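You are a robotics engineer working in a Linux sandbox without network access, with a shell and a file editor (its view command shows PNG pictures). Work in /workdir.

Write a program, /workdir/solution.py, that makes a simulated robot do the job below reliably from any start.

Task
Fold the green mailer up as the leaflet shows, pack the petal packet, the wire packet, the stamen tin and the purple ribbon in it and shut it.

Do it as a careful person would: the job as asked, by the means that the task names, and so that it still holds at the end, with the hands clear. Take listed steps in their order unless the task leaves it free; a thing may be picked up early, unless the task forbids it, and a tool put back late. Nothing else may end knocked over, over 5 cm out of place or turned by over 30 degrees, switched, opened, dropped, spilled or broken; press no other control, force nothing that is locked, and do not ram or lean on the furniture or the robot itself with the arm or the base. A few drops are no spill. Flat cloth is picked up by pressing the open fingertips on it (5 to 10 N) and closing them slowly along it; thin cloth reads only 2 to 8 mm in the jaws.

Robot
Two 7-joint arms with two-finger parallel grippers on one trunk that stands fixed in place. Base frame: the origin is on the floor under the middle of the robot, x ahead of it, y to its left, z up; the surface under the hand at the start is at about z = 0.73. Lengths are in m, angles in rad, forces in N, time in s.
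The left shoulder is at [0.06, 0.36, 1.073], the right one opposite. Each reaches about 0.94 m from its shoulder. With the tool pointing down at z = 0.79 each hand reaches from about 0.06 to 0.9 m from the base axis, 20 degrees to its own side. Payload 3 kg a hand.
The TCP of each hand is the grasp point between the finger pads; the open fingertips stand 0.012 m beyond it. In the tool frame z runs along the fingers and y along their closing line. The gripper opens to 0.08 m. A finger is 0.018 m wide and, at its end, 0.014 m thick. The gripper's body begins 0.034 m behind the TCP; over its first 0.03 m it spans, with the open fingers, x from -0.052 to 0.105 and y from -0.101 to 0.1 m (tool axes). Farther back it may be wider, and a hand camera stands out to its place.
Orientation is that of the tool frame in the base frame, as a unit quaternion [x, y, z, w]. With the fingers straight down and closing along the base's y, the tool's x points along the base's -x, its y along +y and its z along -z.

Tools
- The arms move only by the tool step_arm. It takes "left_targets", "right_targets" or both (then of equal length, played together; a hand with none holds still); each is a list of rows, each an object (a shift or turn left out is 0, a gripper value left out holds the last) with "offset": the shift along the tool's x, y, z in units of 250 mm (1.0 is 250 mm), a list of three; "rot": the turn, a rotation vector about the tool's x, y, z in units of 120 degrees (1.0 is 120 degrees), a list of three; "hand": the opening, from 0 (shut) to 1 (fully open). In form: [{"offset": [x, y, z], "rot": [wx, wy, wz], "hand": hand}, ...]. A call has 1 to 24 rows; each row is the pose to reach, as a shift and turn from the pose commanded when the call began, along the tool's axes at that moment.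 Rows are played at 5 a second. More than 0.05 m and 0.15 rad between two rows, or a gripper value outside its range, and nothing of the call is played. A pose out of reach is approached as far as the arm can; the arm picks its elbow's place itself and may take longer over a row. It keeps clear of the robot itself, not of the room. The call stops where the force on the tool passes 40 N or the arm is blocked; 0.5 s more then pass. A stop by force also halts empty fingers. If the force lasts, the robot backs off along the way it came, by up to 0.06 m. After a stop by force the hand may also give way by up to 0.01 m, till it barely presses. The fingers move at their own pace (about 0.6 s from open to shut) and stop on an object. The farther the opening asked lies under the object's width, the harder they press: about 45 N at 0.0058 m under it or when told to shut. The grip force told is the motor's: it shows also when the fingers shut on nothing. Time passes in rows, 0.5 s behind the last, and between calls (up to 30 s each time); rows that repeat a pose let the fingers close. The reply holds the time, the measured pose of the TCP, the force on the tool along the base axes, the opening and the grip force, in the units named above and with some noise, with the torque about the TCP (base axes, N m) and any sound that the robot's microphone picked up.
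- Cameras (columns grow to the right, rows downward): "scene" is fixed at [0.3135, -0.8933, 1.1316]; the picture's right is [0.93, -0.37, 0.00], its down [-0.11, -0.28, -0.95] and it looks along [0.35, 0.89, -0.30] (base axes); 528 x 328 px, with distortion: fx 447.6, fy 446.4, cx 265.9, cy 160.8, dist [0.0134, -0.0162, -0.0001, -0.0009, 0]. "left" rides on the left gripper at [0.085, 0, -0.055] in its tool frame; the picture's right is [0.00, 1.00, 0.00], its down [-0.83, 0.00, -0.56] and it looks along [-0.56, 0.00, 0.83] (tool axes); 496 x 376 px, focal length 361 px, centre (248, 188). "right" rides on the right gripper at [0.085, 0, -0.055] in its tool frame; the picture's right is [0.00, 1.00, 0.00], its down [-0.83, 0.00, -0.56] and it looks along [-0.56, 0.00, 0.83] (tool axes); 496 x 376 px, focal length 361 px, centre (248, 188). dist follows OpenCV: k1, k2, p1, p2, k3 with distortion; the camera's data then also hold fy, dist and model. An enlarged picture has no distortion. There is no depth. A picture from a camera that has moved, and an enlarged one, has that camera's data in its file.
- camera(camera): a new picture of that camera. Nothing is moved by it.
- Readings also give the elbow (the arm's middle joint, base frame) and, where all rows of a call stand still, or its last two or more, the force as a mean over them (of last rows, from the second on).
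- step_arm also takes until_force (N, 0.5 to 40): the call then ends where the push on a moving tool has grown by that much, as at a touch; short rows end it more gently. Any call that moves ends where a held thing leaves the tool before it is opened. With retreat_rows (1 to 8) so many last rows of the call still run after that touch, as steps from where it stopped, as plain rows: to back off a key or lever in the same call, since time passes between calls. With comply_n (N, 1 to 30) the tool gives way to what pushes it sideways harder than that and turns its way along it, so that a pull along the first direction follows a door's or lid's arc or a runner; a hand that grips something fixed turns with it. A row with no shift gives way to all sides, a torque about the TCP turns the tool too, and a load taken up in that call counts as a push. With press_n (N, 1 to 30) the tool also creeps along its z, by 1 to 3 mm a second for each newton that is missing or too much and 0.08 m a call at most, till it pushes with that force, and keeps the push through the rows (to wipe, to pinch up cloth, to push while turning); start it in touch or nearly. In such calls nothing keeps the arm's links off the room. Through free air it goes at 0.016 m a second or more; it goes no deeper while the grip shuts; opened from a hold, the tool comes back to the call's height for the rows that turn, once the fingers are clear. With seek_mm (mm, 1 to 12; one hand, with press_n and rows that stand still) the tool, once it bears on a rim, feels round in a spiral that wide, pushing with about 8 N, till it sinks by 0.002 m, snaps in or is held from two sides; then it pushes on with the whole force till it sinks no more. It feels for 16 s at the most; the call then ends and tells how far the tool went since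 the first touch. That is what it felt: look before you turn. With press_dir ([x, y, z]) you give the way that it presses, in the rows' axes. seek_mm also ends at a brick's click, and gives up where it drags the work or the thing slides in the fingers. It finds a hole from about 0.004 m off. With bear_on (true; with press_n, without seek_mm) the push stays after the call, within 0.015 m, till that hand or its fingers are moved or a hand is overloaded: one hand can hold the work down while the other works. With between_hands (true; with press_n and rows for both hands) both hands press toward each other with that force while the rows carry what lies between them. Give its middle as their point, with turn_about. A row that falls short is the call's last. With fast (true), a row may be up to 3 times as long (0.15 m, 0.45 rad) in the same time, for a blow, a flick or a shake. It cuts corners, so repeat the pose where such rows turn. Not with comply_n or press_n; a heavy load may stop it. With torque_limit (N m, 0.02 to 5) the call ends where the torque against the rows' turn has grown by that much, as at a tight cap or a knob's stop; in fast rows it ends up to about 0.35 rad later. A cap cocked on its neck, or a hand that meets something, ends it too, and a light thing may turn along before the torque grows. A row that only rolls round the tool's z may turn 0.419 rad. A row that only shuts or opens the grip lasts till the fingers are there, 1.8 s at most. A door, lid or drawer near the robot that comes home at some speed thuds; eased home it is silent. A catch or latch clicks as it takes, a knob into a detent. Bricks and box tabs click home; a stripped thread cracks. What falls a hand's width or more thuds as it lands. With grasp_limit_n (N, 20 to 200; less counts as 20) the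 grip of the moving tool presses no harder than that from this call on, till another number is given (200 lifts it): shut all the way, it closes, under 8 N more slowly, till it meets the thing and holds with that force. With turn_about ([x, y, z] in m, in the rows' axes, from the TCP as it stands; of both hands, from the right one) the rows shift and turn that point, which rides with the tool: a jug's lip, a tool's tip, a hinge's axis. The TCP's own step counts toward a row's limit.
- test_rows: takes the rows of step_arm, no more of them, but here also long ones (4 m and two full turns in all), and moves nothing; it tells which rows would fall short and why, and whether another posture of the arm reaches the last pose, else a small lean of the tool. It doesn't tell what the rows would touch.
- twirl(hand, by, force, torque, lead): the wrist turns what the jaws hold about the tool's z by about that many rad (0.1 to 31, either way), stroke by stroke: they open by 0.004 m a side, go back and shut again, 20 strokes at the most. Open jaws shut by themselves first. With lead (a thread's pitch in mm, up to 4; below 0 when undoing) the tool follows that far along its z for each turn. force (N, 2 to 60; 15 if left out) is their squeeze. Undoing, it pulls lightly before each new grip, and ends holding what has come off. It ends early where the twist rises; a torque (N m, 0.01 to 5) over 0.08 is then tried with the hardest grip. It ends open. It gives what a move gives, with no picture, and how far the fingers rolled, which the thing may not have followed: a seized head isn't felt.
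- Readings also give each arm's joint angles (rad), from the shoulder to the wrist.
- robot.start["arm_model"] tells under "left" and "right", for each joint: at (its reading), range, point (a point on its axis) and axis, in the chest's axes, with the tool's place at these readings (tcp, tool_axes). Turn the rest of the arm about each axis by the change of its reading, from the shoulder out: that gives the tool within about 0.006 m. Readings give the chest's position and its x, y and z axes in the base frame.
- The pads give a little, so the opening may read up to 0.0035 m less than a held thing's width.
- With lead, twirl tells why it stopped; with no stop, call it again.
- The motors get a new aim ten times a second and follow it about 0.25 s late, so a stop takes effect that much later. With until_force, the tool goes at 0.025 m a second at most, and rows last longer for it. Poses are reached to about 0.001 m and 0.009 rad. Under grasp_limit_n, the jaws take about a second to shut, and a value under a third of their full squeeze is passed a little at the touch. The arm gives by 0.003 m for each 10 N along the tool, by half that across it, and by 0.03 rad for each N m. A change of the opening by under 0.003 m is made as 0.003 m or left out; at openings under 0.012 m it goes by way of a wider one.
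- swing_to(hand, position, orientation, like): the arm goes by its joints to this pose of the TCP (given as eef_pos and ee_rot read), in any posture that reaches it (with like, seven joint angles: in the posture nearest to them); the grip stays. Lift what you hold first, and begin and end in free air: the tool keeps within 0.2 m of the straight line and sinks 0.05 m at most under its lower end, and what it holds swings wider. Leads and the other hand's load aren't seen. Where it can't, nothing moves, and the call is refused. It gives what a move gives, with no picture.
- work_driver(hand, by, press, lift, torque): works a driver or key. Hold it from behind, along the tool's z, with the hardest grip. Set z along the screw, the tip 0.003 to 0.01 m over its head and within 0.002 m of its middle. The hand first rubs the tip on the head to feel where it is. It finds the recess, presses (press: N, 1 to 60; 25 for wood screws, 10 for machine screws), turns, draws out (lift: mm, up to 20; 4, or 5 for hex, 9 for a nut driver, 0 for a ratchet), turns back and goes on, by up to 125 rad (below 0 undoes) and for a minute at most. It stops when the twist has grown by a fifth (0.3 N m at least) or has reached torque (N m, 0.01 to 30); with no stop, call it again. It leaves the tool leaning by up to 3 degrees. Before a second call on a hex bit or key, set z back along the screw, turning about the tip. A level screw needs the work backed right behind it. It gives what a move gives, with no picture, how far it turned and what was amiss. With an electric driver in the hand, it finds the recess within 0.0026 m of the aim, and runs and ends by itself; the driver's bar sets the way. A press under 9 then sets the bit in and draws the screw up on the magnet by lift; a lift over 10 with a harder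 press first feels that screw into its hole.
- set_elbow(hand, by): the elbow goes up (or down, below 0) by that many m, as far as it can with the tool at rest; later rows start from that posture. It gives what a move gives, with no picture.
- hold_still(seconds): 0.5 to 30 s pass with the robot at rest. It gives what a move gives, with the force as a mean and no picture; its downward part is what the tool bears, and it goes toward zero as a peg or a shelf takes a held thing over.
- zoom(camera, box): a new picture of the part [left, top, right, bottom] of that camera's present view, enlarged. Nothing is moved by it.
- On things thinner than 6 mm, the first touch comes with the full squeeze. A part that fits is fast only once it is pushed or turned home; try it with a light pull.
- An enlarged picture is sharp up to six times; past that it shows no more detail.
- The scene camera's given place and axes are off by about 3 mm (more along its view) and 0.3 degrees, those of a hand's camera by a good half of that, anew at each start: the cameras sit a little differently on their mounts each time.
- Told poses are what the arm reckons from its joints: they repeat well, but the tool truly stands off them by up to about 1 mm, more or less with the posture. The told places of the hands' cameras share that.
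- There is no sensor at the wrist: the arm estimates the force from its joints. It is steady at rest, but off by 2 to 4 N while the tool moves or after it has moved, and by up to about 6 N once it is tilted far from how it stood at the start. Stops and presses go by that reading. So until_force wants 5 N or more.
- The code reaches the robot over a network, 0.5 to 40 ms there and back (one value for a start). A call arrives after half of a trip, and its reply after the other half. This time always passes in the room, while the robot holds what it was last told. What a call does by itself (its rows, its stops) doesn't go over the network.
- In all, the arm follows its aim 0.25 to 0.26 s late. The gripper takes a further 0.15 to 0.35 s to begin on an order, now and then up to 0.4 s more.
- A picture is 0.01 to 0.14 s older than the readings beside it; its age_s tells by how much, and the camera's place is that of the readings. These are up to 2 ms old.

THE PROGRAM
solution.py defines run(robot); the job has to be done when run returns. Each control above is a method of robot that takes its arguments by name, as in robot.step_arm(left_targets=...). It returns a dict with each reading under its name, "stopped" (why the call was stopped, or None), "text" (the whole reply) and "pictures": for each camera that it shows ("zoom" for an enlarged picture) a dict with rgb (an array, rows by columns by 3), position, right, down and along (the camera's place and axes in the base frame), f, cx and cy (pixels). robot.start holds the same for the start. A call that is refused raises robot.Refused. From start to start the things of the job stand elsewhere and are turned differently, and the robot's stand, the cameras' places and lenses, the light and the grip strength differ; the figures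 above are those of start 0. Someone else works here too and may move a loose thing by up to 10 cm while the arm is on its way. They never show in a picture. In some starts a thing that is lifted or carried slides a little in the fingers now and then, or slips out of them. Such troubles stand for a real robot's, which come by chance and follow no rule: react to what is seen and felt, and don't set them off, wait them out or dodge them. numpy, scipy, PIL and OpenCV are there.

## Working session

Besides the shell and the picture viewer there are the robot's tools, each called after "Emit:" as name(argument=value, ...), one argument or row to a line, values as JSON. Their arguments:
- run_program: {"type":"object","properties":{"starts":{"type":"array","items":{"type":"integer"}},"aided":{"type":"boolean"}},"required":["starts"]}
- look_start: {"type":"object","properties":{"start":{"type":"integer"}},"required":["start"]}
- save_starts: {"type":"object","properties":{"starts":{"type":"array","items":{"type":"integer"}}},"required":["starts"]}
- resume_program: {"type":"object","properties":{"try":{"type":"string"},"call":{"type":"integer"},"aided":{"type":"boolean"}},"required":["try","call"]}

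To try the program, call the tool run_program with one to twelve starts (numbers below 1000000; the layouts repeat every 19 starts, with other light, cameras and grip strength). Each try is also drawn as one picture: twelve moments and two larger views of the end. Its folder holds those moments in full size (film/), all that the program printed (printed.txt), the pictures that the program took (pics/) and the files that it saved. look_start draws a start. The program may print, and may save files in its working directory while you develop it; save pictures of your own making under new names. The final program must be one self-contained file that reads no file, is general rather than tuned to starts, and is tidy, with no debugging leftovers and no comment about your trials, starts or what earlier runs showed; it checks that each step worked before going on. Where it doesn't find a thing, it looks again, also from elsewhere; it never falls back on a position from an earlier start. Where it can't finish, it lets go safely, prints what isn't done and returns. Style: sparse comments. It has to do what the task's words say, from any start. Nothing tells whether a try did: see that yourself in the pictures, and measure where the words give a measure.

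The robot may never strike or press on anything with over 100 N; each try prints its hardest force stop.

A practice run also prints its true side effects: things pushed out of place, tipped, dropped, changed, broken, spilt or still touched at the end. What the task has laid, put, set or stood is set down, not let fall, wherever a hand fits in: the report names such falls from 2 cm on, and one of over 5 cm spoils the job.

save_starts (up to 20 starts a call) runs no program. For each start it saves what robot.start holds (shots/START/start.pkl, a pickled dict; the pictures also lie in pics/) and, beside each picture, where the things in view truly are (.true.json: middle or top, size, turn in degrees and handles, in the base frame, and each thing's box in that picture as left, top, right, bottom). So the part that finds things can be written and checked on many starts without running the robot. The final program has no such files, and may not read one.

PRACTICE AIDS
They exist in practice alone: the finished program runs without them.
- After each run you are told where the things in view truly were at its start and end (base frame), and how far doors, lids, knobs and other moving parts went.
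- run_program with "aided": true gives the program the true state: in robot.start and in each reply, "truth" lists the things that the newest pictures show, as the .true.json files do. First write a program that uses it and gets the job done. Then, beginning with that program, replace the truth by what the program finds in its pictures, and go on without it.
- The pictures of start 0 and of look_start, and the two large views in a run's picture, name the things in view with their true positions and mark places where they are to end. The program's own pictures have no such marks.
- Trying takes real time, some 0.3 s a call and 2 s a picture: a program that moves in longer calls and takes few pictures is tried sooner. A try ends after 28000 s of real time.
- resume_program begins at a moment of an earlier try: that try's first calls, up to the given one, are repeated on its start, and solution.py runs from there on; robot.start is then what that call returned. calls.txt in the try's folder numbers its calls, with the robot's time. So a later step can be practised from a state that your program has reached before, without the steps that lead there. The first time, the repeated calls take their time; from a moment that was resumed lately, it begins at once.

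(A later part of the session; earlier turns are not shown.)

```bash
cd /workdir; cat dev/model.py dev/eyes.py
```

```text
EAR = [(59.5, 92.5), (112, 92.5), (111, 119), (96.5, 145), (64, 145), (59.5, 140)]
WING = [(117.5, 84.5), (217.5, 84.5), (200.5, 133.5), (164, 133.5), (143, 121), (127, 108), (119, 95)]
TUCK = [(224, -80), (254, -80), (265, -77), (273, -69), (276, -58), (276, 58), (273, 69), (265, 77), (254, 80),
        (224, 80)]
INNER = [(-54, 160.5), (54, 160.5), (50.5, 217), (-50.5, 217)]
Panel = namedtuple('Panel', 'parent hinge outward outline')
Item = namedtuple('Item', 'hues saturation size band berth roll pitch')
ITEMS = {'petal packet': Item((338, 370), .45, (70, 45, 18), 18, (-2, -50), 20, 8),
         'wire packet': Item((203, 232), .45, (85, 26, 17), 17, (0, 52), -10, 8),
         'stamen tin': Item((42, 60), .62, (44, 44, 18), 5, (17, 14), 0, 17),
         'purple ribbon': Item((250, 290), .3, (40, 40, 18), 18, (-26, -2), 0, 8)}
LOCKED = {'outer': 89.5, 'top': 88, 'inner': 92, 'front ear': 89.5, 'back ear': 89.5}


def oblong(u0, u1, v0, v1):
    return [(u0, v0), (u1, v0), (u1, v1), (u0, v1)]


def blank_panels():
    panels = {'floor': (None, 0, (1, 0), oblong(-56.5, 56.5, -96, 96)),
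              'front': ('floor', 56.5, (-1, 0), oblong(-114.5, -56.5, -92.5, 92.5)),
              'back': ('floor', 56.5, (1, 0), oblong(56.5, 114.5, -92.5, 92.5)),
              'lid': ('back', 114.5, (1, 0), oblong(114.5, 224, -84.5, 84.5)),
              'tuck': ('lid', 224, (1, 0), TUCK)}
    for side, s in zip(HANDS, (1, -1)):
        for name, parent, hinge, outline in (
                ('front ear', 'front', 92.5, [(-u, v) for u, v in EAR]), ('back ear', 'back', 92.5, EAR),
                ('wing', 'lid', 84.5, WING), ('outer', 'floor', 96, oblong(-58, 58, 97.5, 154)),
                ('top', side + ' outer', 154, oblong(-54, 54, 154, 160.5)), ('inner', side + ' top', 160.5, INNER)):
            panels[side + ' ' + name] = (parent, hinge, (0, s), [(u, v * s) for u, v in outline])
    return {name: Panel(parent, hinge, vec(*out, 0), np.array(outline, float))
            for name, (parent, hinge, out, outline) in panels.items()}


PANELS = blank_panels()


def panel_frames(folds):
    """For each panel, the turn and shift that take its flat (u, v, 0) to the mailer's frame."""
    frames = {'floor': (np.eye(3), CARD / 2 * UP)}
    for name, panel in PANELS.items():
        if panel.parent:
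            R0, t0 = frames[panel.parent]
            R = turn(np.cross(panel.outward, UP), folds.get(name, 0))
            hinge = panel.hinge * panel.outward
            frames[name] = R0 @ R, t0 + R0 @ (hinge - R @ hinge)
    return frames


def on_panel(name, folds, u, v, inward=0.):
    """A point of a panel, and the normal of the panel's outer face."""
    R, t = panel_frames(folds)[name]
    return R @ vec(u, v, inward) + t, -R[:, 2]


def flat_map():
    """Which panel lies at each mm of the flat blank."""
    index = np.full((600, 600), -1, np.int32)
    for i, panel in enumerate(PANELS.values()):
        cv2.fillPoly(index, [np.round(panel.outline[:, ::-1] + 300).astype(np.int32)], i)
    return index


FLAT = flat_map()


def panel_at(points):
    u, v = np.clip(points[..., :2] + 300.5, 0, 599).astype(int).T
    return FLAT[u, v]


def rim_samples():
    """Points along the panels' edges: panel, place, outward direction and whether the edge is a cut one."""
    samples = []
    for i, panel in enumerate(PANELS.values()):
        for a, b in zip(panel.outline, np.roll(panel.outline, -1, 0)):
            length = np.linalg.norm(b - a)
            out = vec(b[1] - a[1], a[0] - b[0], 0) / length
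            out *= np.sign(out[:2] @ (a - panel.outline.mean(0)))
            n = max(1, round(length / 6))
            samples += [(i, vec(*(a + (b - a) * t), 0), out) for t in (np.arange(n) + .5) / n]
    panel, point, out = map(np.array, zip(*samples))
    return panel, point, out, panel_at(point + 4 * out) < 0


RIM_PANEL, RIM_POINT, RIM_OUT, RIM_CUT = rim_samples()


class View:
    """A picture with its camera; mount is the camera's small shift and turn on its bracket."""

    def __init__(self, picture, mount=None, hands=()):
        self.told = vec(*picture['position']) * 1e3, np.array([picture[k] for k in ('right', 'down', 'along')])
        self.f, self.centre = picture['f'], vec(picture['cx'], picture['cy']) - .5
        self.mount = np.zeros(6) if mount is None else mount
        rgb = cv2.GaussianBlur(picture['rgb'].astype(np.float32), (0, 0), .7)
        pixels = rgb[::4, ::4].reshape(-1, 3)
        grey = pixels[(pixels.min(1) > np.maximum(60, .72 * pixels.max(1))) & (pixels.max(1) < 250)]
        if len(grey) > 200:
            rgb /= np.median(grey / grey.mean(1, keepdims=True), 0)
        self.rgb = rgb
        red, green, blue = cv2.split(rgb)
        self.tint = green - red
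        self.green = np.clip((np.minimum(self.tint, 2 * (green - blue)) / (green + red + 12) - .05) / .07, 0, 1)
        self.clear = np.pad(np.ones(np.subtract(red.shape, 10), np.uint8), 5)
        position, axes = self.camera()
        for block in (block for pose in hands for block in hand_blocks(pose)):
            if ((block - position) @ axes[2]).min() > 10:
                hull = cv2.convexHull(self.project(block).astype(np.int32))
                cv2.fillConvexPoly(self.clear, hull, 0)
                cv2.polylines(self.clear, [hull], True, 0, 8)

    def camera(self):
        position, axes = self.told
        return position + self.mount[:3] @ axes, Rotation.from_rotvec(self.mount[3:] / 573).as_matrix() @ axes

    def project(self, points):
        position, axes = self.camera()
        d = (points - position) @ axes.T
        return self.f * d[..., :2] / np.maximum(d[..., 2:], 1) + self.centre

    def on_level(self, pixels, z):
        position, axes = self.camera()
        rays = np.insert((pixels - self.centre) / self.f, 2, 1, -1) @ axes
        return position + rays * (z - position[2]) / np.minimum(rays[..., 2:], -1e-3)

    def shows(self, pixels):
        """Whether these pixels are in the picture and clear of the hands."""
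        rows, columns = self.clear.shape
        return self.clear[pixels[..., 1].clip(0, rows - 1).astype(int), pixels[..., 0].clip(0, columns - 1).astype(int)] > 0


def sample(image, pixels):
    return ndimage.map_coordinates(image, np.moveaxis(pixels[..., ::-1], -1, 0), order=1, mode='nearest')


class Mailer:
    def __init__(self, origin, heading):
        self.origin, self.heading = vec(*origin), heading
        self.folds = dict.fromkeys(list(PANELS)[1:], 0.)

    @property
    def axes(self):
        return turn(UP, self.heading)

    def frames(self):
        R, t = map(np.array, zip(*panel_frames(self.folds).values()))
        return self.axes @ R, self.origin + t @ self.axes.T

    def outline(self, view):
        """The edge points that show against something not green: panel, flat place, pixel and outward direction."""
        R, t = self.frames()
        eye, turned = view.camera()[0], R[RIM_PANEL]
        points = np.einsum('nij,nj->ni', turned, RIM_POINT) + t[RIM_PANEL]
        rays = (points - eye) / np.linalg.norm(points - eye, axis=1, keepdims=True)
        facing, out = (rays * turned[:, :, 2]).sum(1), np.einsum('nij,nj->ni', turned, RIM_OUT)
        lift = -np.sign(facing)[:, None] * CARD / 2
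        points += lift * turned[:, :, 2]
        across = np.cross(np.cross(turned[:, :, 2], out), rays)
        across *= np.sign((across * out).sum(1, keepdims=True)) / (np.linalg.norm(across, axis=1, keepdims=True) + 1e-9)
        hidden, backed = np.zeros((2, len(points)), bool)
        for i in range(len(R)):
            a = (eye - t[i]) @ R[i]
            for probe, flags, depth in ((points - across, hidden, 1), (points + 4 * across, backed, 9)):
                b = (probe - t[i]) @ R[i]
                s = a[2] / (a[2] - b[:, 2] + 1e-9)
                flags |= (s > 0) & (s < depth) & (panel_at(a + s[:, None] * (b - a)) == i) & (RIM_PANEL != i)
        pixels = view.project(points)
        brown = RIM_CUT & ((out * rays).sum(1) < -.55)
        keep = ~hidden & (~backed | brown) & (abs(facing) > .11) & view.shows(pixels)
        normals = (view.project(points + across) - pixels)[keep]
        return (RIM_PANEL[keep], (RIM_POINT + lift * UP)[keep], pixels[keep],
                normals / np.linalg.norm(normals, axis=1, keepdims=True))

    def agreement(self, views):
        """How many edge points should show, and how many of them do."""
        due = seen = 0
        for view in views:
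            _, _, pixels, normals = self.outline(view)
            due += len(pixels)
            seen += np.isfinite(nearest_edge(view, pixels, normals, 2.5)).sum()
        return due, seen

    def mismatch(self, views):
        """How many pixels are green outside the model, or not green inside it."""
        total, outlines = 0, [panel.outline @ R[:, :2].T + t for panel, R, t in zip(PANELS.values(), *self.frames())]
        for view in views:
            covered = np.zeros_like(view.clear)
            for outline in outlines:
                cv2.fillPoly(covered, [(view.project(outline) * 8).astype(np.int32)], 1, shift=3)
            total += (abs(covered - view.green) * view.clear).sum()
        return total

    def search(self, views, reach, swing):
        """Moves the model to where most of it lies on green."""
        R, t = self.frames()
        inner = (RIM_POINT - 7 * RIM_OUT)[::4]
        points = np.einsum('nij,nj->ni', R[RIM_PANEL[::4]], inner) + t[RIM_PANEL[::4]] - self.origin
        images = [cv2.GaussianBlur(view.green, (0, 0), 3) for view in views]
        best = vec(0, 0, 0)
        for reach, swing, step in ((reach, swing, 14), (15, 6, 3)):
            steps = np.arange(-reach, reach + 1, step)
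            shifts = np.stack(np.meshgrid(steps + best[0], steps + best[1], [0]), -1).reshape(-1, 1, 3)
            scores = []
            for angle in np.arange(-swing, swing + 1, step * .4) + best[2]:
                score = 0
                for view, image in zip(views, images):
                    pixels = view.project(self.origin + shifts + points @ turn(UP, angle).T)
                    score += np.where(view.shows(pixels), sample(image, pixels), .6).sum(1)
                scores.append((score.max(), *shifts[score.argmax(), 0, :2], angle))
            best = vec(*max(scores)[1:])
        self.origin, self.heading = self.origin + (*best[:2], 0), self.heading + best[2]

    def loose(self):
        """The folds that may give: all but those of a side that lies flat or is locked."""
        firm = [side + ' ' + part for side in HANDS for part in LOCKED
                if self.folds[side + ' outer'] > 85 or self.folds[side + ' outer'] < 8 and 'ear' not in part]
        return [name for name in self.folds if name not in firm]

    def scan(self, views, name):
        """Tries a fold at all its angles, or a side in all its states, and keeps the best; the expected wins a tie."""
        side, _, part = name.partition(' ')
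        if part == 'outer':
            states = [(a, a / 12, a / 12) for a in range(0, 61, 5)] + [(a, 35, 70) for a in range(35, 61, 5)]
            options = [{side + ' ' + n: a for n, a in zip(LOCKED, state)} for state in states + [LOCKED.values()]]
        else:
            options = [{name: a} for a in range(-70 if part == 'back ear' else -6, 91 if name == 'lid' else 121, 4)]
        before, costs = self.folds, []
        for option in options:
            self.folds = before | option
            costs.append(self.mismatch(views) + 2 * abs(option[name] - before[name]))
        self.folds = before | options[int(np.argmin(costs))]

    def refound(self, views, doubtful):
        """The mailer as the views show it, looked for ever farther from where it was; None if they don't."""
        for reach, swing in ((0, 0), (28, 11), (140, 45)):
            box = deepcopy(self)
            if reach:
                box.search(views, reach, swing)
            box.fit(views)
            for name in doubtful:
                box.scan(views, name)
            box.fit(views, box.loose())
            due, seen = box.agreement(views)
            if seen > max(45, .77 * due):
                return box

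    def fit(self, views, free=(), mounts=()):
        """Least squares on the edges, over the pose, the free folds and the given cameras' mounts."""
        first = np.r_[self.origin[:2], self.heading, [self.folds[name] for name in free], np.ravel(mounts)]
        centre, slack = first.copy(), np.full(len(first), 4.)
        centre[3 + len(free):], slack[3 + len(free):] = 0, .3

        def adopt(x):
            self.origin, self.heading = vec(*x[:2], self.origin[2]), x[2]
            self.folds.update(zip(free, x[3:]))
            for mount, values in zip(mounts, x[3 + len(free):].reshape(-1, 6)):
                mount[:] = values

        def misses(x):
            adopt(x)
            R, t = self.frames()
            return np.concatenate([
                ((view.project(np.einsum('nij,nj->ni', R[panel], flat) + t[panel]) - edges) * normals).sum(1)
                for view, panel, flat, edges, normals in matches])

        x = first
        for reach in (10, 8, 6, 4, 3, 3):
            matches = []
            for view in views:
                panel, flat, pixels, normals = self.outline(view)
                offset = nearest_edge(view, pixels, normals, reach)
                ok = ~np.isnan(offset)
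                matches.append((view, panel[ok], flat[ok], (pixels + offset[:, None] * normals)[ok], normals[ok]))
            miss = misses(x)
            slopes = np.array([misses(x + .01 * e) - miss for e in np.eye(len(x))]).T * 100
            weights = 1 / (1 + (miss / (.35 * reach)) ** 2)
            x = x - np.linalg.solve(slopes.T * weights @ slopes + np.diag(1 / slack ** 2),
                                    slopes.T * weights @ miss + (x - centre) / slack ** 2)
            adopt(x)


def nearest_edge(view, pixels, normals, reach):
    """How far out along each normal the green ends, or nan."""
    steps = np.arange(-reach - 2, reach + 2.1, .5)
    line = pixels[:, None] + steps[:, None] * normals[:, None]
    green, tint = sample(view.green, line), sample(view.tint, line)
    fall = tint[:, 2:-6] - tint[:, 6:-2]
    peak = (fall >= np.roll(fall, 1, 1)) & (fall >= np.roll(fall, -1, 1)) & (green[:, :-8] - green[:, 8:] > .5)
    peak[:, [0, -1]] = False
    best = np.where(peak, abs(steps[4:-4]), 99).argmin(1).clip(1, fall.shape[1] - 2)
    rows = np.arange(len(best))
    a, b, c = (fall[rows, best + k] for k in (-1, 0, 1))
    return np.where(peak.any(1), steps[best + 4] + .25 * (a - c) / np.minimum(a - 2 * b + c, -1e-3), np.nan)


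Sighting = namedtuple('Sighting', 'misfit centre yaw size corners')
COMPASS = np.array(cs(np.arange(0, 360, 15))).T


def blobs(view, item):
    """The outlines of the patches in an item's colour."""
    hue, saturation, value = cv2.split(cv2.cvtColor(view.rgb, cv2.COLOR_RGB2HSV))
    low, high = item.hues
    mask = (((hue - low) % 360 < high - low) & (saturation > item.saturation) & (value > 14)).astype(np.uint8)
    mask = cv2.morphologyEx(cv2.morphologyEx(mask, cv2.MORPH_OPEN, np.ones((3, 3))), cv2.MORPH_CLOSE, np.ones((5, 5)))
    outlines = cv2.findContours(mask, cv2.RETR_EXTERNAL, cv2.CHAIN_APPROX_NONE)[0]
    return [o[:, 0].astype(float) for o in sorted(outlines, key=cv2.contourArea)[-3:] if cv2.contourArea(o) > 100]


def sight(view, item):
    """Fits the item's shape, lying flat or on its side, to the patches of its colour; None if it fits none."""
    length, width, height = item.size
    if length == width:
        shape = np.array([(*p, height / 2 - depth) for p in COMPASS * length / 2 for depth in (0, item.band)])
    else:
        shape = np.array([vec(*signs) * (vec(*item.size) / 2 - bevel) for signs in product((1, -1), repeat=3)
                          for bevel in 1.5 * (1 - np.eye(3))])
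    found = []
    for outline, order in product(blobs(view, item), ([0, 1, 2], [0, 2, 1])):
        extreme = outline[(outline @ COMPASS.T).argmax(0)]
        whole, size = view.shows(extreme), vec(*item.size)[order]
        level = TABLE + CARD + size[2] / 2
        ground = view.on_level(outline, level)[:, :2]
        if whole.sum() < 8 or np.ptp(ground, axis=0).max() > 3 * length:
            continue

        def corners(x):
            return x[:3] + shape[:, order] @ turn(UP, x[3]).T

        def misses(x):
            return ((view.project(corners(x)) @ COMPASS.T).max(0) - (extreme * COMPASS).sum(1) - 1)[whole]

        for yaw in (0,) if size[0] == size[1] else range(0, 360 if item.band < height else 180, 60):
            guess, slack = vec(*ground.mean(0), level, yaw), vec(99, 99, 3, 180)
            fit = least_squares(misses, guess, bounds=(guess - slack, guess + slack), max_nfev=20)
            scale = np.linalg.norm(fit.x[:3] - view.camera()[0]) / view.f
            misfit = scale * np.sqrt(2 * fit.cost / whole.sum()) + 1 - whole.mean() + (size[2] != height)
            found.append(Sighting(misfit, fit.x[:3], fit.x[3], size, corners(fit.x)))
    return min((s for s in found if s.misfit < 4), key=lambda s: s.misfit, default=None)


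def lies_as_seen(view, item, seen):
    """Whether an item between the fingers has its near end where it was sighted."""
    near = COMPASS[COMPASS[:, 1] < -.6].T
    due = (view.project(seen.corners) @ near).max(0)
    return any(abs((outline @ near).max(0) - due).max() < 40 for outline in blobs(view, item))
```

```bash
cd /workdir; cat dev/job.py
```

```text
class Hands:
    """The hands in the mailer's frame. Strokes are written for the right one working and the left one holding;
    side mirrors them."""

    def __init__(self, robot):
        self.arms = Arms(robot)
        self.box = Mailer((500, -100, TABLE), 0)
        self.mounts = {hand: np.zeros(6) for hand in HANDS}
        self.side = 'right'
        self.hold = None

    def hand(self, role):
        return self.side if role == 'work' else HANDS[self.side == 'left']

    def flip(self):
        return MIRROR if self.side == 'left' else np.eye(3)

    def to_base(self, pose):
        F, A = self.flip(), self.box.axes
        return Pose(self.box.origin + A @ F @ pose.p, A @ F @ pose.R @ F, pose.gap)

    def to_box(self, pose):
        F, A = self.flip(), self.box.axes
        return Pose(F @ A.T @ (pose.p - self.box.origin), F @ A.T @ pose.R @ F, pose.gap)

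    def where(self, role):
        return self.to_box(self.arms.pose(self.hand(role)))

    def aim(self, role):
        return self.to_box(self.arms.aim[self.hand(role)])

    def force(self, role):
        return self.flip() @ self.box.axes.T @ self.arms.force(self.hand(role))

    def go(self, step=45., work=None, hold=None, **options):
        self.arms.move({self.hand(role): [self.to_base(p) for p in way]
                        for role, way in (('work', work), ('hold', hold)) if way}, step, **options)

    def over(self, role, pose, height):
        """A way to a pose that crosses at no less than a height."""
        now = self.aim(role)
        return [shifted(now, 0, 0, max(0, height - now.p[2])), shifted(pose, 0, 0, max(0, height - pose.p[2])), pose]

    def around(self, role, pose, height=100):
        """A way to a pose on which the hand turns well in front of the raised lid."""
        way = self.over(role, pose, height)
        return way[:1] + [shifted(p, min(0, -72 - p.p[0]), 0, 0) for p in way[:2]] + way[1:]

    def downward(self, role):
        """The way to aim so that a pressing arm pushes straight down: it spreads away from its shoulder."""
        hand = self.hand(role)
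        inward = (SHOULDERS[hand] - self.arms.aim[hand].p) * (1, 1, 0)
        return self.flip() @ self.box.axes.T @ (.38 * inward / np.linalg.norm(inward) - UP)

    def press(self, role, force, reach=20, way=None, **options):
        """Lowers a hand by small steps until it meets this much more force."""
        before, way, gone = self.force(role)[2], self.downward(role) if way is None else way, 0.
        while gone < reach:
            missing = force + before - self.force(role)[2]
            if missing < .15 * force:
                return
            step = max(1.5, missing / 2.8)
            self.go(2., **{role: [shifted(self.aim(role), *(step * way))]}, **options)
            gone += step
        raise Setback('the %s hand met nothing' % self.hand(role))

    def pin(self, role, pose, force=20):
        self.go(**{role: self.over(role, pose, 120)})
        self.go(25., **{role: [shifted(at_height(pose, CARD + z), *(-3 * (self.downward(role) + UP))) for z in (12, 4)]})
        self.press(role, force)

    def let_up(self, role):
        self.go(**{role: [shifted(self.aim(role), *(-8 * self.downward(role))), shifted(self.aim(role), 0, 0, 25)]})

    def view(self, hand):
        picture = self.arms.call('camera', camera=hand)['pictures'][hand]
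        return View(picture, self.mounts[hand], [self.arms.pose(h) for h in HANDS])

    def watching(self, hand, aside=0):
        """The pose from which a hand sees the whole mailer from its own side."""
        s, (x, y, _) = 1 if hand == 'left' else -1, self.box.origin
        x = np.clip(x + 40 * cs(self.box.folds['back'])[0], 440, 620) + aside
        return place((x, y + 340 * s, TABLE + 330 + abs(aside) / 2), attitude(-90 * s, 0, 16.5 * s), 80, CAMERA)

    def travel(self, poses):
        """Takes hands up and across to poses high over the table."""
        arms = self.arms
        try:
            arms.move({h: [shifted(arms.aim[h], 0, 0, max(0, TABLE + 250 - arms.aim[h].p[2])), pose, pose, pose]
                       for h, pose in poses.items()}, exact=False)
        except Stuck:
            if min(arms.pose(hand).p[2] for hand in poses) < TABLE + 160:
                raise
            for hand, pose in poses.items():
                arms.swing(hand, pose, POSTURES[hand])

    def stand_by(self, hands, aside=0):
        """Takes hands to their watching poses, and unwinds an arm that has twisted itself on the way."""
        arms = self.arms
        self.travel({h: self.watching(h, aside) for h in hands})
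        for hand in hands:
            if abs(arms.joints(hand) - POSTURES[hand])[[2, 4]].max() > .45 and arms.pose(hand).p[2] > TABLE + 180:
                arms.swing(hand, self.watching(hand, aside), POSTURES[hand])
            arms.settle(hand)

    def look(self, expected=(), hands=None):
        """Finds the mailer anew with the free hands' cameras; expected holds the folds that should have changed."""
        self.box.folds.update(expected)
        hands, doubtful, views = hands or ([self.side] if self.hold else HANDS), list(expected), []
        for aside in (0, -70, 90):
            self.stand_by(hands, aside)
            views = views[-len(hands):] + [self.view(hand) for hand in hands]
            box = self.box.refound(views, doubtful)
            if box:
                self.box = box
                return
            doubtful += [name for name in self.box.loose() if name not in doubtful and 'top' not in name]
        raise Setback('the mailer is not to be made out')

    def back_off(self):
        """Frees both hands, the working one first."""
        arms, self.hold = self.arms, None
        for hand in map(self.hand, ('work', 'hold')):
            start = arms.pose(hand)
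            if start.p[2] < TABLE + 230:
                loose = shifted(start, 0, 0, 5, gap=min(80, start.gap + 18))
                for way in ([loose] * 4, [drawn_back(loose, 55)]):
                    try:
                        arms.move({hand: way}, 20, exact=False, grasp_limit_n=200)
                    except Setback:
                        arms.wait(1)


class Folder(Hands):
    """The strokes that fold the card."""

    def pinch_up_front(self, first=5, then=11):
        """One finger pins the floor, the other grips the front edge, and the hand rolls back on its heel."""
        self.side = 'left' if np.linalg.norm((self.box.origin - SHOULDERS['left'])[:2]) < 740 else 'right'
        gap, v = 65, -40

        def before_edge(u, z):
            return at_height(place((u, v, 0), attitude(90, -2.4), gap, (0, gap / 2, 12)), z)

        self.go(work=self.over('work', before_edge(-121, 25), 120) + [before_edge(-121, 4)])
        self.press('work', 5, 10)
        level = tip_corners(self.where('work'), (-1,))[:, 2].min() - CARD
        self.go(1.5, work=[before_edge(-119, level + .6), before_edge(-112.8, level + .6)])
        way, depth, before = self.downward('work'), 6, self.force('work')[2]

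        def rolled(angle, squeeze):
            heel = vec(gap - 99.8, v, level) + (depth + np.interp(angle, (-1.1, 7, 29), (0, 1.3, 2.5))) * way
            return place(heel, attitude(90, angle), gap - squeeze, (0, -gap / 2 - 13, 12))

        self.go(1.3, work=[rolled(-1.1, 0)])
        depth += np.clip((22 + before - self.force('work')[2]) / 2.8, 0, 5)
        self.go(1.3, work=[rolled(-1.1, 0)])
        self.go(work=[rolled(-1.1, first)], grasp_limit_n=20)
        self.go(work=[rolled(a, first if a < 11 else then) for a in (3, 7, 11, 15, 20, 25, 29)])
        self.arms.wait(4)
        last = shifted(rolled(29, then), *(-depth * (way + UP)))
        self.go(work=[shifted(last, *(max(0, depth - z) * (way + UP) + z * UP)) for z in (3, 6, 9, 12, 18)]
                + [shifted(last, -8, 0, 26, gap=80)] * 4
                + [shifted(last, -20, 0, 55, gap=80)])
        self.go(work=[self.aim('work')], grasp_limit_n=200)

    def overfold_front(self):
        self.side = 'right' if self.box.heading > 12 else 'left'
        top = 130 if self.box.folds['back'] < 35 else 150
        R, gap, spot = attitude(90, 1.5, -22), 30, (0, -28, 12)

        def on_edge(angle):
            point, _ = on_panel('front', {'front': angle}, -113, -74, -1.5)
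            return at_height(place(point, R, gap, spot), max(point[2] - 12, 2))

        def on_face(angle):
            point, normal = on_panel('front', {'front': angle}, -105, -74, -1.5)
            return against(place(point, R, gap, spot), point, normal)

        start = min(self.box.folds['front'], 82)
        ready = shifted(on_edge(start), -10, 0, 0)
        self.go(work=self.over('work', shifted(ready, 0, 0, 15), 90))
        self.pin('hold', place((15, 58, 70), attitude(0, 10), 80))
        self.go(8., work=[ready])
        self.go(work=[on_edge(a) for a in np.arange(start, 90, 8)] + [on_face(a) for a in range(90, top + 1, 10)],
                exact=False)
        self.arms.wait(5)
        self.go(work=[on_face(a) for a in np.linspace(top - 15, .4 * top, 6)] + [shifted(on_face(.4 * top), -5, 0, 55)],
                exact=False)
        self.let_up('hold')

    @staticmethod
    def on_front_wall(angle, gap=0., v=67, lean=18):
        """The holding hand's grip on the front wall."""
        point, _ = on_panel('front', {'front': angle}, -90 - lean * .4, v)
        return place(point, attitude(-90, angle - 90, lean), gap, (0, 0, 0))

    def grip_front(self, angle, gap=44, **where):
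        grip = self.on_front_wall(angle, gap, **where)
        self.go(hold=self.around('hold', drawn_back(grip, 45)) + [grip])
        self.go(hold=[grip._replace(gap=0)], grasp_limit_n=200)
        self.hold = 'front'
        self.check_hold()

    def check_hold(self):
        if self.hold == 'front' and not 1 < self.where('hold').gap < 5:
            raise Setback('the front wall is not in the jaws')

    def let_go(self, gap=40):
        if self.hold == 'front':
            grip = self.aim('hold')._replace(gap=gap)
            self.go(hold=[grip])
            self.go(hold=[drawn_back(grip, 55)])
        elif self.hold == 'side':
            self.let_up('hold')
            self.go(hold=[shifted(self.aim('hold'), 0, 60, 40)])
        self.hold = None

    def shift_box(self, origin):
        """Slides the mailer by the front wall and squares it up: sideways first, then forward or back."""
        grip, start, way = self.on_front_wall(85), (self.box.origin.copy(), self.box.heading), []
        for t in .5 - .5 * np.cos(np.linspace(0, np.pi, 20)):
            self.box.origin = start[0] + (origin - start[0]) * (t * t, t * (2 - t), 0)
            self.box.heading = start[1] * (1 - t)
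            way.append(self.to_base(shifted(grip, 0, 0, 2 * np.sin(np.pi * t))))
        self.arms.move({self.hand('hold'): way}, 20)

    def crease_back(self, place_for_it):
        """The lid is pinned to the table while the floor is swung over it by the front wall."""
        def swung(angle):
            c, s = cs(angle)
            return shifted(self.on_front_wall(max(82, angle - 6)), 113 * (1 - c), 0, 114 * s)

        self.side = 'right'
        self.grip_front(min(self.box.folds['front'], 85))
        self.shift_box(place_for_it)
        self.pin('work', place((150, -66, 70), attitude(180, 12, -20)))
        try:
            self.go(hold=[swung(a) for a in range(0, 109, 6)])
            self.arms.wait(8)
            self.go(hold=[swung(a) for a in range(100, 59, -8)])
            self.let_up('work')
            self.stand_by([self.side])
            self.go(hold=[swung(a) for a in (52, 42, 32, 22, 12, 5, 0)] + [self.on_front_wall(65)])
            self.check_hold()
        except Setback:
            self.back_off()
            self.stand_by(HANDS)
            self.pin('hold', place((-10, 165, 70), attitude(-90, 0, 15)), 8)
            raise
        self.let_go()

    def overfold_back(self):
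        self.side = 'right'
        v = 10

        def on_face(angle):
            point, normal = on_panel('back', {'back': angle}, 106.5, v, -1.5)
            return against(place(point, attitude(180, max(0, 128 - angle)), 0, (-7, 0, 11)), point, normal)

        u, _, z = on_panel('tuck', self.box.folds, 276, 0)[0]
        u = max(u, 110)
        self.pin('hold', place((0, 178, 70), attitude(-90, 0, 15), 80))
        self.go(work=self.over('work', place((u + 65, v, z + 25), attitude(180)), z + 45))
        self.go(20., work=[place((u + 62, v, z - 75), attitude(180)), place((175, v, 80), attitude(180, 8)),
                           place((120, v, 52), attitude(180, 25))]
                + [on_face(a) for a in (88, 96, 104, 112, 120, 128, 136, 142, 147, 151, 154)])
        for angle in (157, 160, 163, 166):
            self.arms.wait(1.5)
            if self.force('work')[2] < 24:
                self.go(work=[on_face(angle)])
        self.arms.wait(10)
        self.go(work=[on_face(a) for a in range(158, 87, -7)] + [place((125, v, 52), attitude(180, 28)),
                place((170, v, 80), attitude(180, 8)), place((170, v, 250), attitude(180))])
        self.let_up('hold')

    def fold_back_ear(self):
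        def on_ear(angle, lower=0):
            point, normal = on_panel('right back ear', {'back': back, 'right back ear': angle}, 81 - lower,
                                     np.interp(angle, (-40, -10), (-136, -131)), -1.5)
            R = turn(UP, -np.clip(angle, 0, 90)) @ attitude(90, np.interp(angle, (-30, -5), (-8, 0)),
                                                            -np.interp(angle, (53, 88, 150), (38, 23, 28)))
            gap = np.interp(angle, (-30, 0, 35), (0, 34, 80))
            return against(place(point, R, gap, (0, gap / 2 + 13, 10)), point, normal, (1,))

        back, start = self.box.folds['back'], min(self.box.folds[self.side + ' back ear'], 40) - 16
        self.go(work=self.over('work', drawn_back(on_ear(start), 60), 100) + [on_ear(start)])
        self.go(work=[on_ear(a) for a in np.linspace(start, 125, 17)[1:]]
                + [on_ear(a, lower) for a, lower in ((134, 2), (142, 4), (149, 6), (154, 8))], slips=True, exact=False)
        self.go(work=[on_ear(155, lower) for lower in np.linspace(8, 15, 20)], exact=False)
        self.go(work=[on_ear(140, 12)] + [on_ear(a) for a in (120, 100, 80, 65)] + [shifted(on_ear(65), 0, -20, 65)])

    def fold_front_ear(self):
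        def on_ear(angle):
            point, normal = on_panel('right front ear', {'front': 88, 'right front ear': angle}, -78, -134, -1.5)
            return against(place(point, attitude(0), 80, (0, 46.5, 12)), point, normal, (1,))

        self.go(work=self.over('work', on_ear(-25), 90))
        self.go(work=[on_ear(a) for a in range(-10, 147, 12)])
        self.arms.wait(6)
        self.go(work=[on_ear(a) for a in (130, 110, 90, 65)] + [shifted(on_ear(65), 0, -20, 65)])

    def raise_side(self):
        """The box is tipped to get a finger under the side, which is then stood up."""
        def tipped(pose, angle):
            X, pivot = turn((1, 0, 0), -angle), vec(0, far, 0)
            return Pose(pivot + X @ (pose.p - pivot), X @ pose.R, pose.gap)

        def under_edge(outer, tip=0.):
            point, _ = on_panel('right inner', {'right outer': outer}, -8, -217 + .35 * tip, -1.5)
            return place(tipped(Pose(point, DOWN, 0), tip).p, attitude(0, 0, -30), 0, (0, 13, 0))

        def on_face(outer):
            point, normal = on_panel('right inner', {'right outer': outer}, -8, -204.5, -1.5)
            return against(place(point, attitude(0, 0, -30), 0, (0, 13, 12)), point, normal, (1,))

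        far = 97.5 if self.box.folds[self.hand('hold') + ' outer'] > 85 else 220
        grip, tip, start = self.aim('hold'), np.degrees(70 / (217 + far)), self.box.folds[self.side + ' outer']
        below = shifted(under_edge(0, tip) if start < 28 else under_edge(start), 0, 0, -16)
        self.go(work=self.over('work', shifted(below, 0, -25, 0), 100))
        if start < 28:
            self.go(8., hold=[tipped(grip, tip * t) for t in (.2, .4, .6, .8, 1)])
            self.go(10., work=[below, under_edge(0, tip)])
            steps = np.linspace(0, 1, 8)[1:]
            self.go(work=[under_edge(36 * t, tip * (1 - t)) for t in steps],
                    hold=[tipped(grip, tip * (1 - t)) for t in steps])
        else:
            self.go(10., work=[below, under_edge(start)])
        self.go(work=[under_edge(a) for a in (42, 48, 54) if a > start] + [on_face(a) for a in range(60, 91, 6)])

    def catch_side(self):
        """Stands up a side that was rolled but sprang back, with the second finger over its inner wall."""
        def at_corner(outer, lean, gap=50):
            point, _ = on_panel('right outer', {'right outer': outer}, -8, -152, -1.5)
            return place(point, attitude(0, 0, -lean), gap, (0, -gap / 2, 3))

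        start = self.box.folds[self.side + ' outer'] - 10
        self.go(work=self.over('work', drawn_back(at_corner(start, 40), 40), 110) + [at_corner(start, 40)])
        self.go(work=[at_corner(a, 40) for a in np.linspace(start, 90, 8)]
                + [at_corner(90, lean, 40 + lean / 4) for lean in range(35, -1, -5)], slips=True)

    def lock_side(self):
        """The inner wall is rolled over the ears and, between the loose jaws, pressed home with the palm."""
        def rolled(roll):
            top = min(.8 * roll, 75)
            folds = {'right outer': 90, 'right top': top, 'right inner': roll - top}
            reach = np.interp(roll, (30, 90, 170), (204.5, 189, 200))
            point, normal = on_panel('right inner', folds, -8, -reach, -1.5)
            R = attitude(0, 0, -np.interp(roll, (0, 50, 110), (30, 25, 0)))
            gap = min(56, .75 * roll, 2 * point[1] + 194 if roll > 120 else 56)
            spot = (0, gap / 2 + np.interp(roll, (30, 90), (13, 0)), 12)
            return against(place(point, R, gap, spot), point, normal, (1,))

        sprung = self.box.folds[self.side + ' inner'] > 30
        self.catch_side() if sprung else self.raise_side()
        self.go(work=[rolled(a) for a in range(130 if sprung else 10, 151, 10)], slips=True)
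        self.seat_tabs()
        self.box.folds.update({self.side + ' ' + part: angle for part, angle in LOCKED.items()})

    def seat_tabs(self):
        """The jaws are rocked shut round the double wall, then twisted to ease the tabs over their slots."""
        def astride(gap, rock=0., twist=0.):
            return place((-8, -98 + gap / 2, 22), attitude(-twist, 0, rock), gap, (0, 0, 4))

        clicks = self.arms.clicks
        self.go(work=[astride(gap, 4 - gap / 6) for gap in (38, 32, 26, 22, 18)], slips=True)
        for _ in range(6):
            self.go(work=[astride(12.5, rock) for rock in (2, 0, -2, -4, -6, -6, -2)], slips=True)
            if self.where('work').gap < 14.2:
                break
        for twist in (12, 16, 20, 23, 26, 26):
            if self.arms.clicks == clicks:
                self.go(work=[astride(12.5, 0, t) for t in np.linspace(0, twist, 10)], slips=True)
                self.go(work=[astride(12.5, rock, twist) for rock in (-2, -4, 0)] + [astride(12.5)], slips=True)
            self.press('work', 12, slips=True)
            self.go(work=[astride(12.5)], slips=True)
            if self.arms.clicks > clicks:
                break
        loose = astride(12.5)._replace(gap=30)
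        self.go(work=[loose, loose, shifted(loose, 0, 0, 65), shifted(loose, 0, -70, 85)], slips=True)

    def fold_tuck(self):
        """The holding hand's body stops the lid while the tuck is pushed over it."""
        def on_tuck(lid, tuck):
            point, normal = on_panel('tuck', {'back': 89, 'lid': lid, 'tuck': tuck}, 262, -45, -1.5)
            R = attitude(90, np.interp(tuck, (0, 100), (10, -20)), -28)
            return against(place(point, R, 0, (0, 13, 12)), point, normal)

        self.go(work=self.over('work', on_tuck(-12, 0), 250))
        self.go(15., work=[on_tuck(0, 0), on_tuck(13, 0)])
        self.go(work=[on_tuck(13, a) for a in (10, 20, 30, 40, 50, 60, 70, 80, 88, 95)])
        self.arms.wait(6)
        self.go(work=[on_tuck(13 * t, 55 + 40 * t) for t in (.8, .6, .4, .2, 0)] + [shifted(on_tuck(0, 55), 0, 0, 45)])

    def fold_wing(self):
        """A level hand sweeps the wing round and squeezes it against the lid."""
        def on_wing(angle):
            point, normal = on_panel('right wing', {'back': 89, 'right wing': angle}, 178, -122, -1.5)
            gap = np.interp(angle, (45, 90), (10, 45))
            if angle > 90:
                gap = 60.5 - point[0] + np.interp(angle, (90, 140), (6, -2))
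            spot = (0, -gap / 2 - np.interp(angle, (70, 110), (13, 0)), 12)
            return against(place(point, attitude(-90, 0, -80), gap, spot), point, normal, (-1,))

        ready = shifted(on_wing(0), 18, 0, 0)
        self.go(work=[place((20, -190, 190), ready.R, ready.gap), shifted(ready, 0, -45, 0), ready])
        self.go(work=[on_wing(a) for a in (*range(0, 131, 10), 138, 145, 151, 157)], slips=True)
        self.arms.wait(8)
        self.go(work=[on_wing(a) for a in (140, 125, 110, 95, 85)] + [shifted(on_wing(85), 0, -45, 0)], slips=True)

    def steady_box(self):
        """The holding hand bears on the top of its side wall, clear of the lid's way."""
        above = place((0, 94.5, 65), attitude(90, 0, 82), 78, (-9, 0, 8))
        self.go(hold=[place((0, 190, 190), above.R, above.gap), shifted(above, 0, 30, 30), above])
        self.hold = 'side'
        self.press('hold', 26, 22, -UP)

    def close_lid(self):
        """The front finger curls the tuck in behind the front wall, the rear one follows on the lid."""
        def on_tuck(lid, tuck):
            point, normal = on_panel('tuck', {'back': 89, 'lid': lid, 'tuck': tuck}, 256, -22, -1.5)
            return against(place(point, attitude(90, min(0, 49 - lid), -18), 48, (0, 24, 12)), point, normal, (1,))

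        def on_lid(lid):
            point, normal = on_panel('lid', {'back': 89, 'lid': lid}, 186, -22, -1.5)
            return against(place(point, attitude(90, -18, -18), 80, (0, -40, 12)), point, normal, (-1,))

        lid, tuck = self.box.folds['lid'], self.box.folds['tuck']
        if lid < 66:
            first = on_tuck(lid, tuck)
            self.go(work=[place((30, -200, 240), first.R, 48), shifted(first, 8, 0, 35), shifted(first, 3, 0, 5)])
            angles = [a for a in (*range(5, 41, 5), 44, 48, 52, 56, 59, 62, 65, 68, 71) if a > lid]
            stages = np.array([(lid, tuck), (lid + 15, tuck + 8), (54, 113), (64, 113), (74, 101)])
            stages = stages if lid < 35 else stages[[0, 3, 4]]
            self.go(work=[first] + [on_tuck(a, np.interp(a, *stages.T)) for a in angles], slips=True)
            self.go(8., work=[on_lid(72)], slips=True)
        else:
            self.go(work=self.over('work', on_lid(lid - 6), 150))
        self.go(work=[on_lid(a) for a in (75, 78, 81, 84, 87, 89, 91, 92)])
        self.arms.wait(8)
        self.go(10., work=[shifted(on_lid(92), 0, 0, 60)])
        self.let_go()
```

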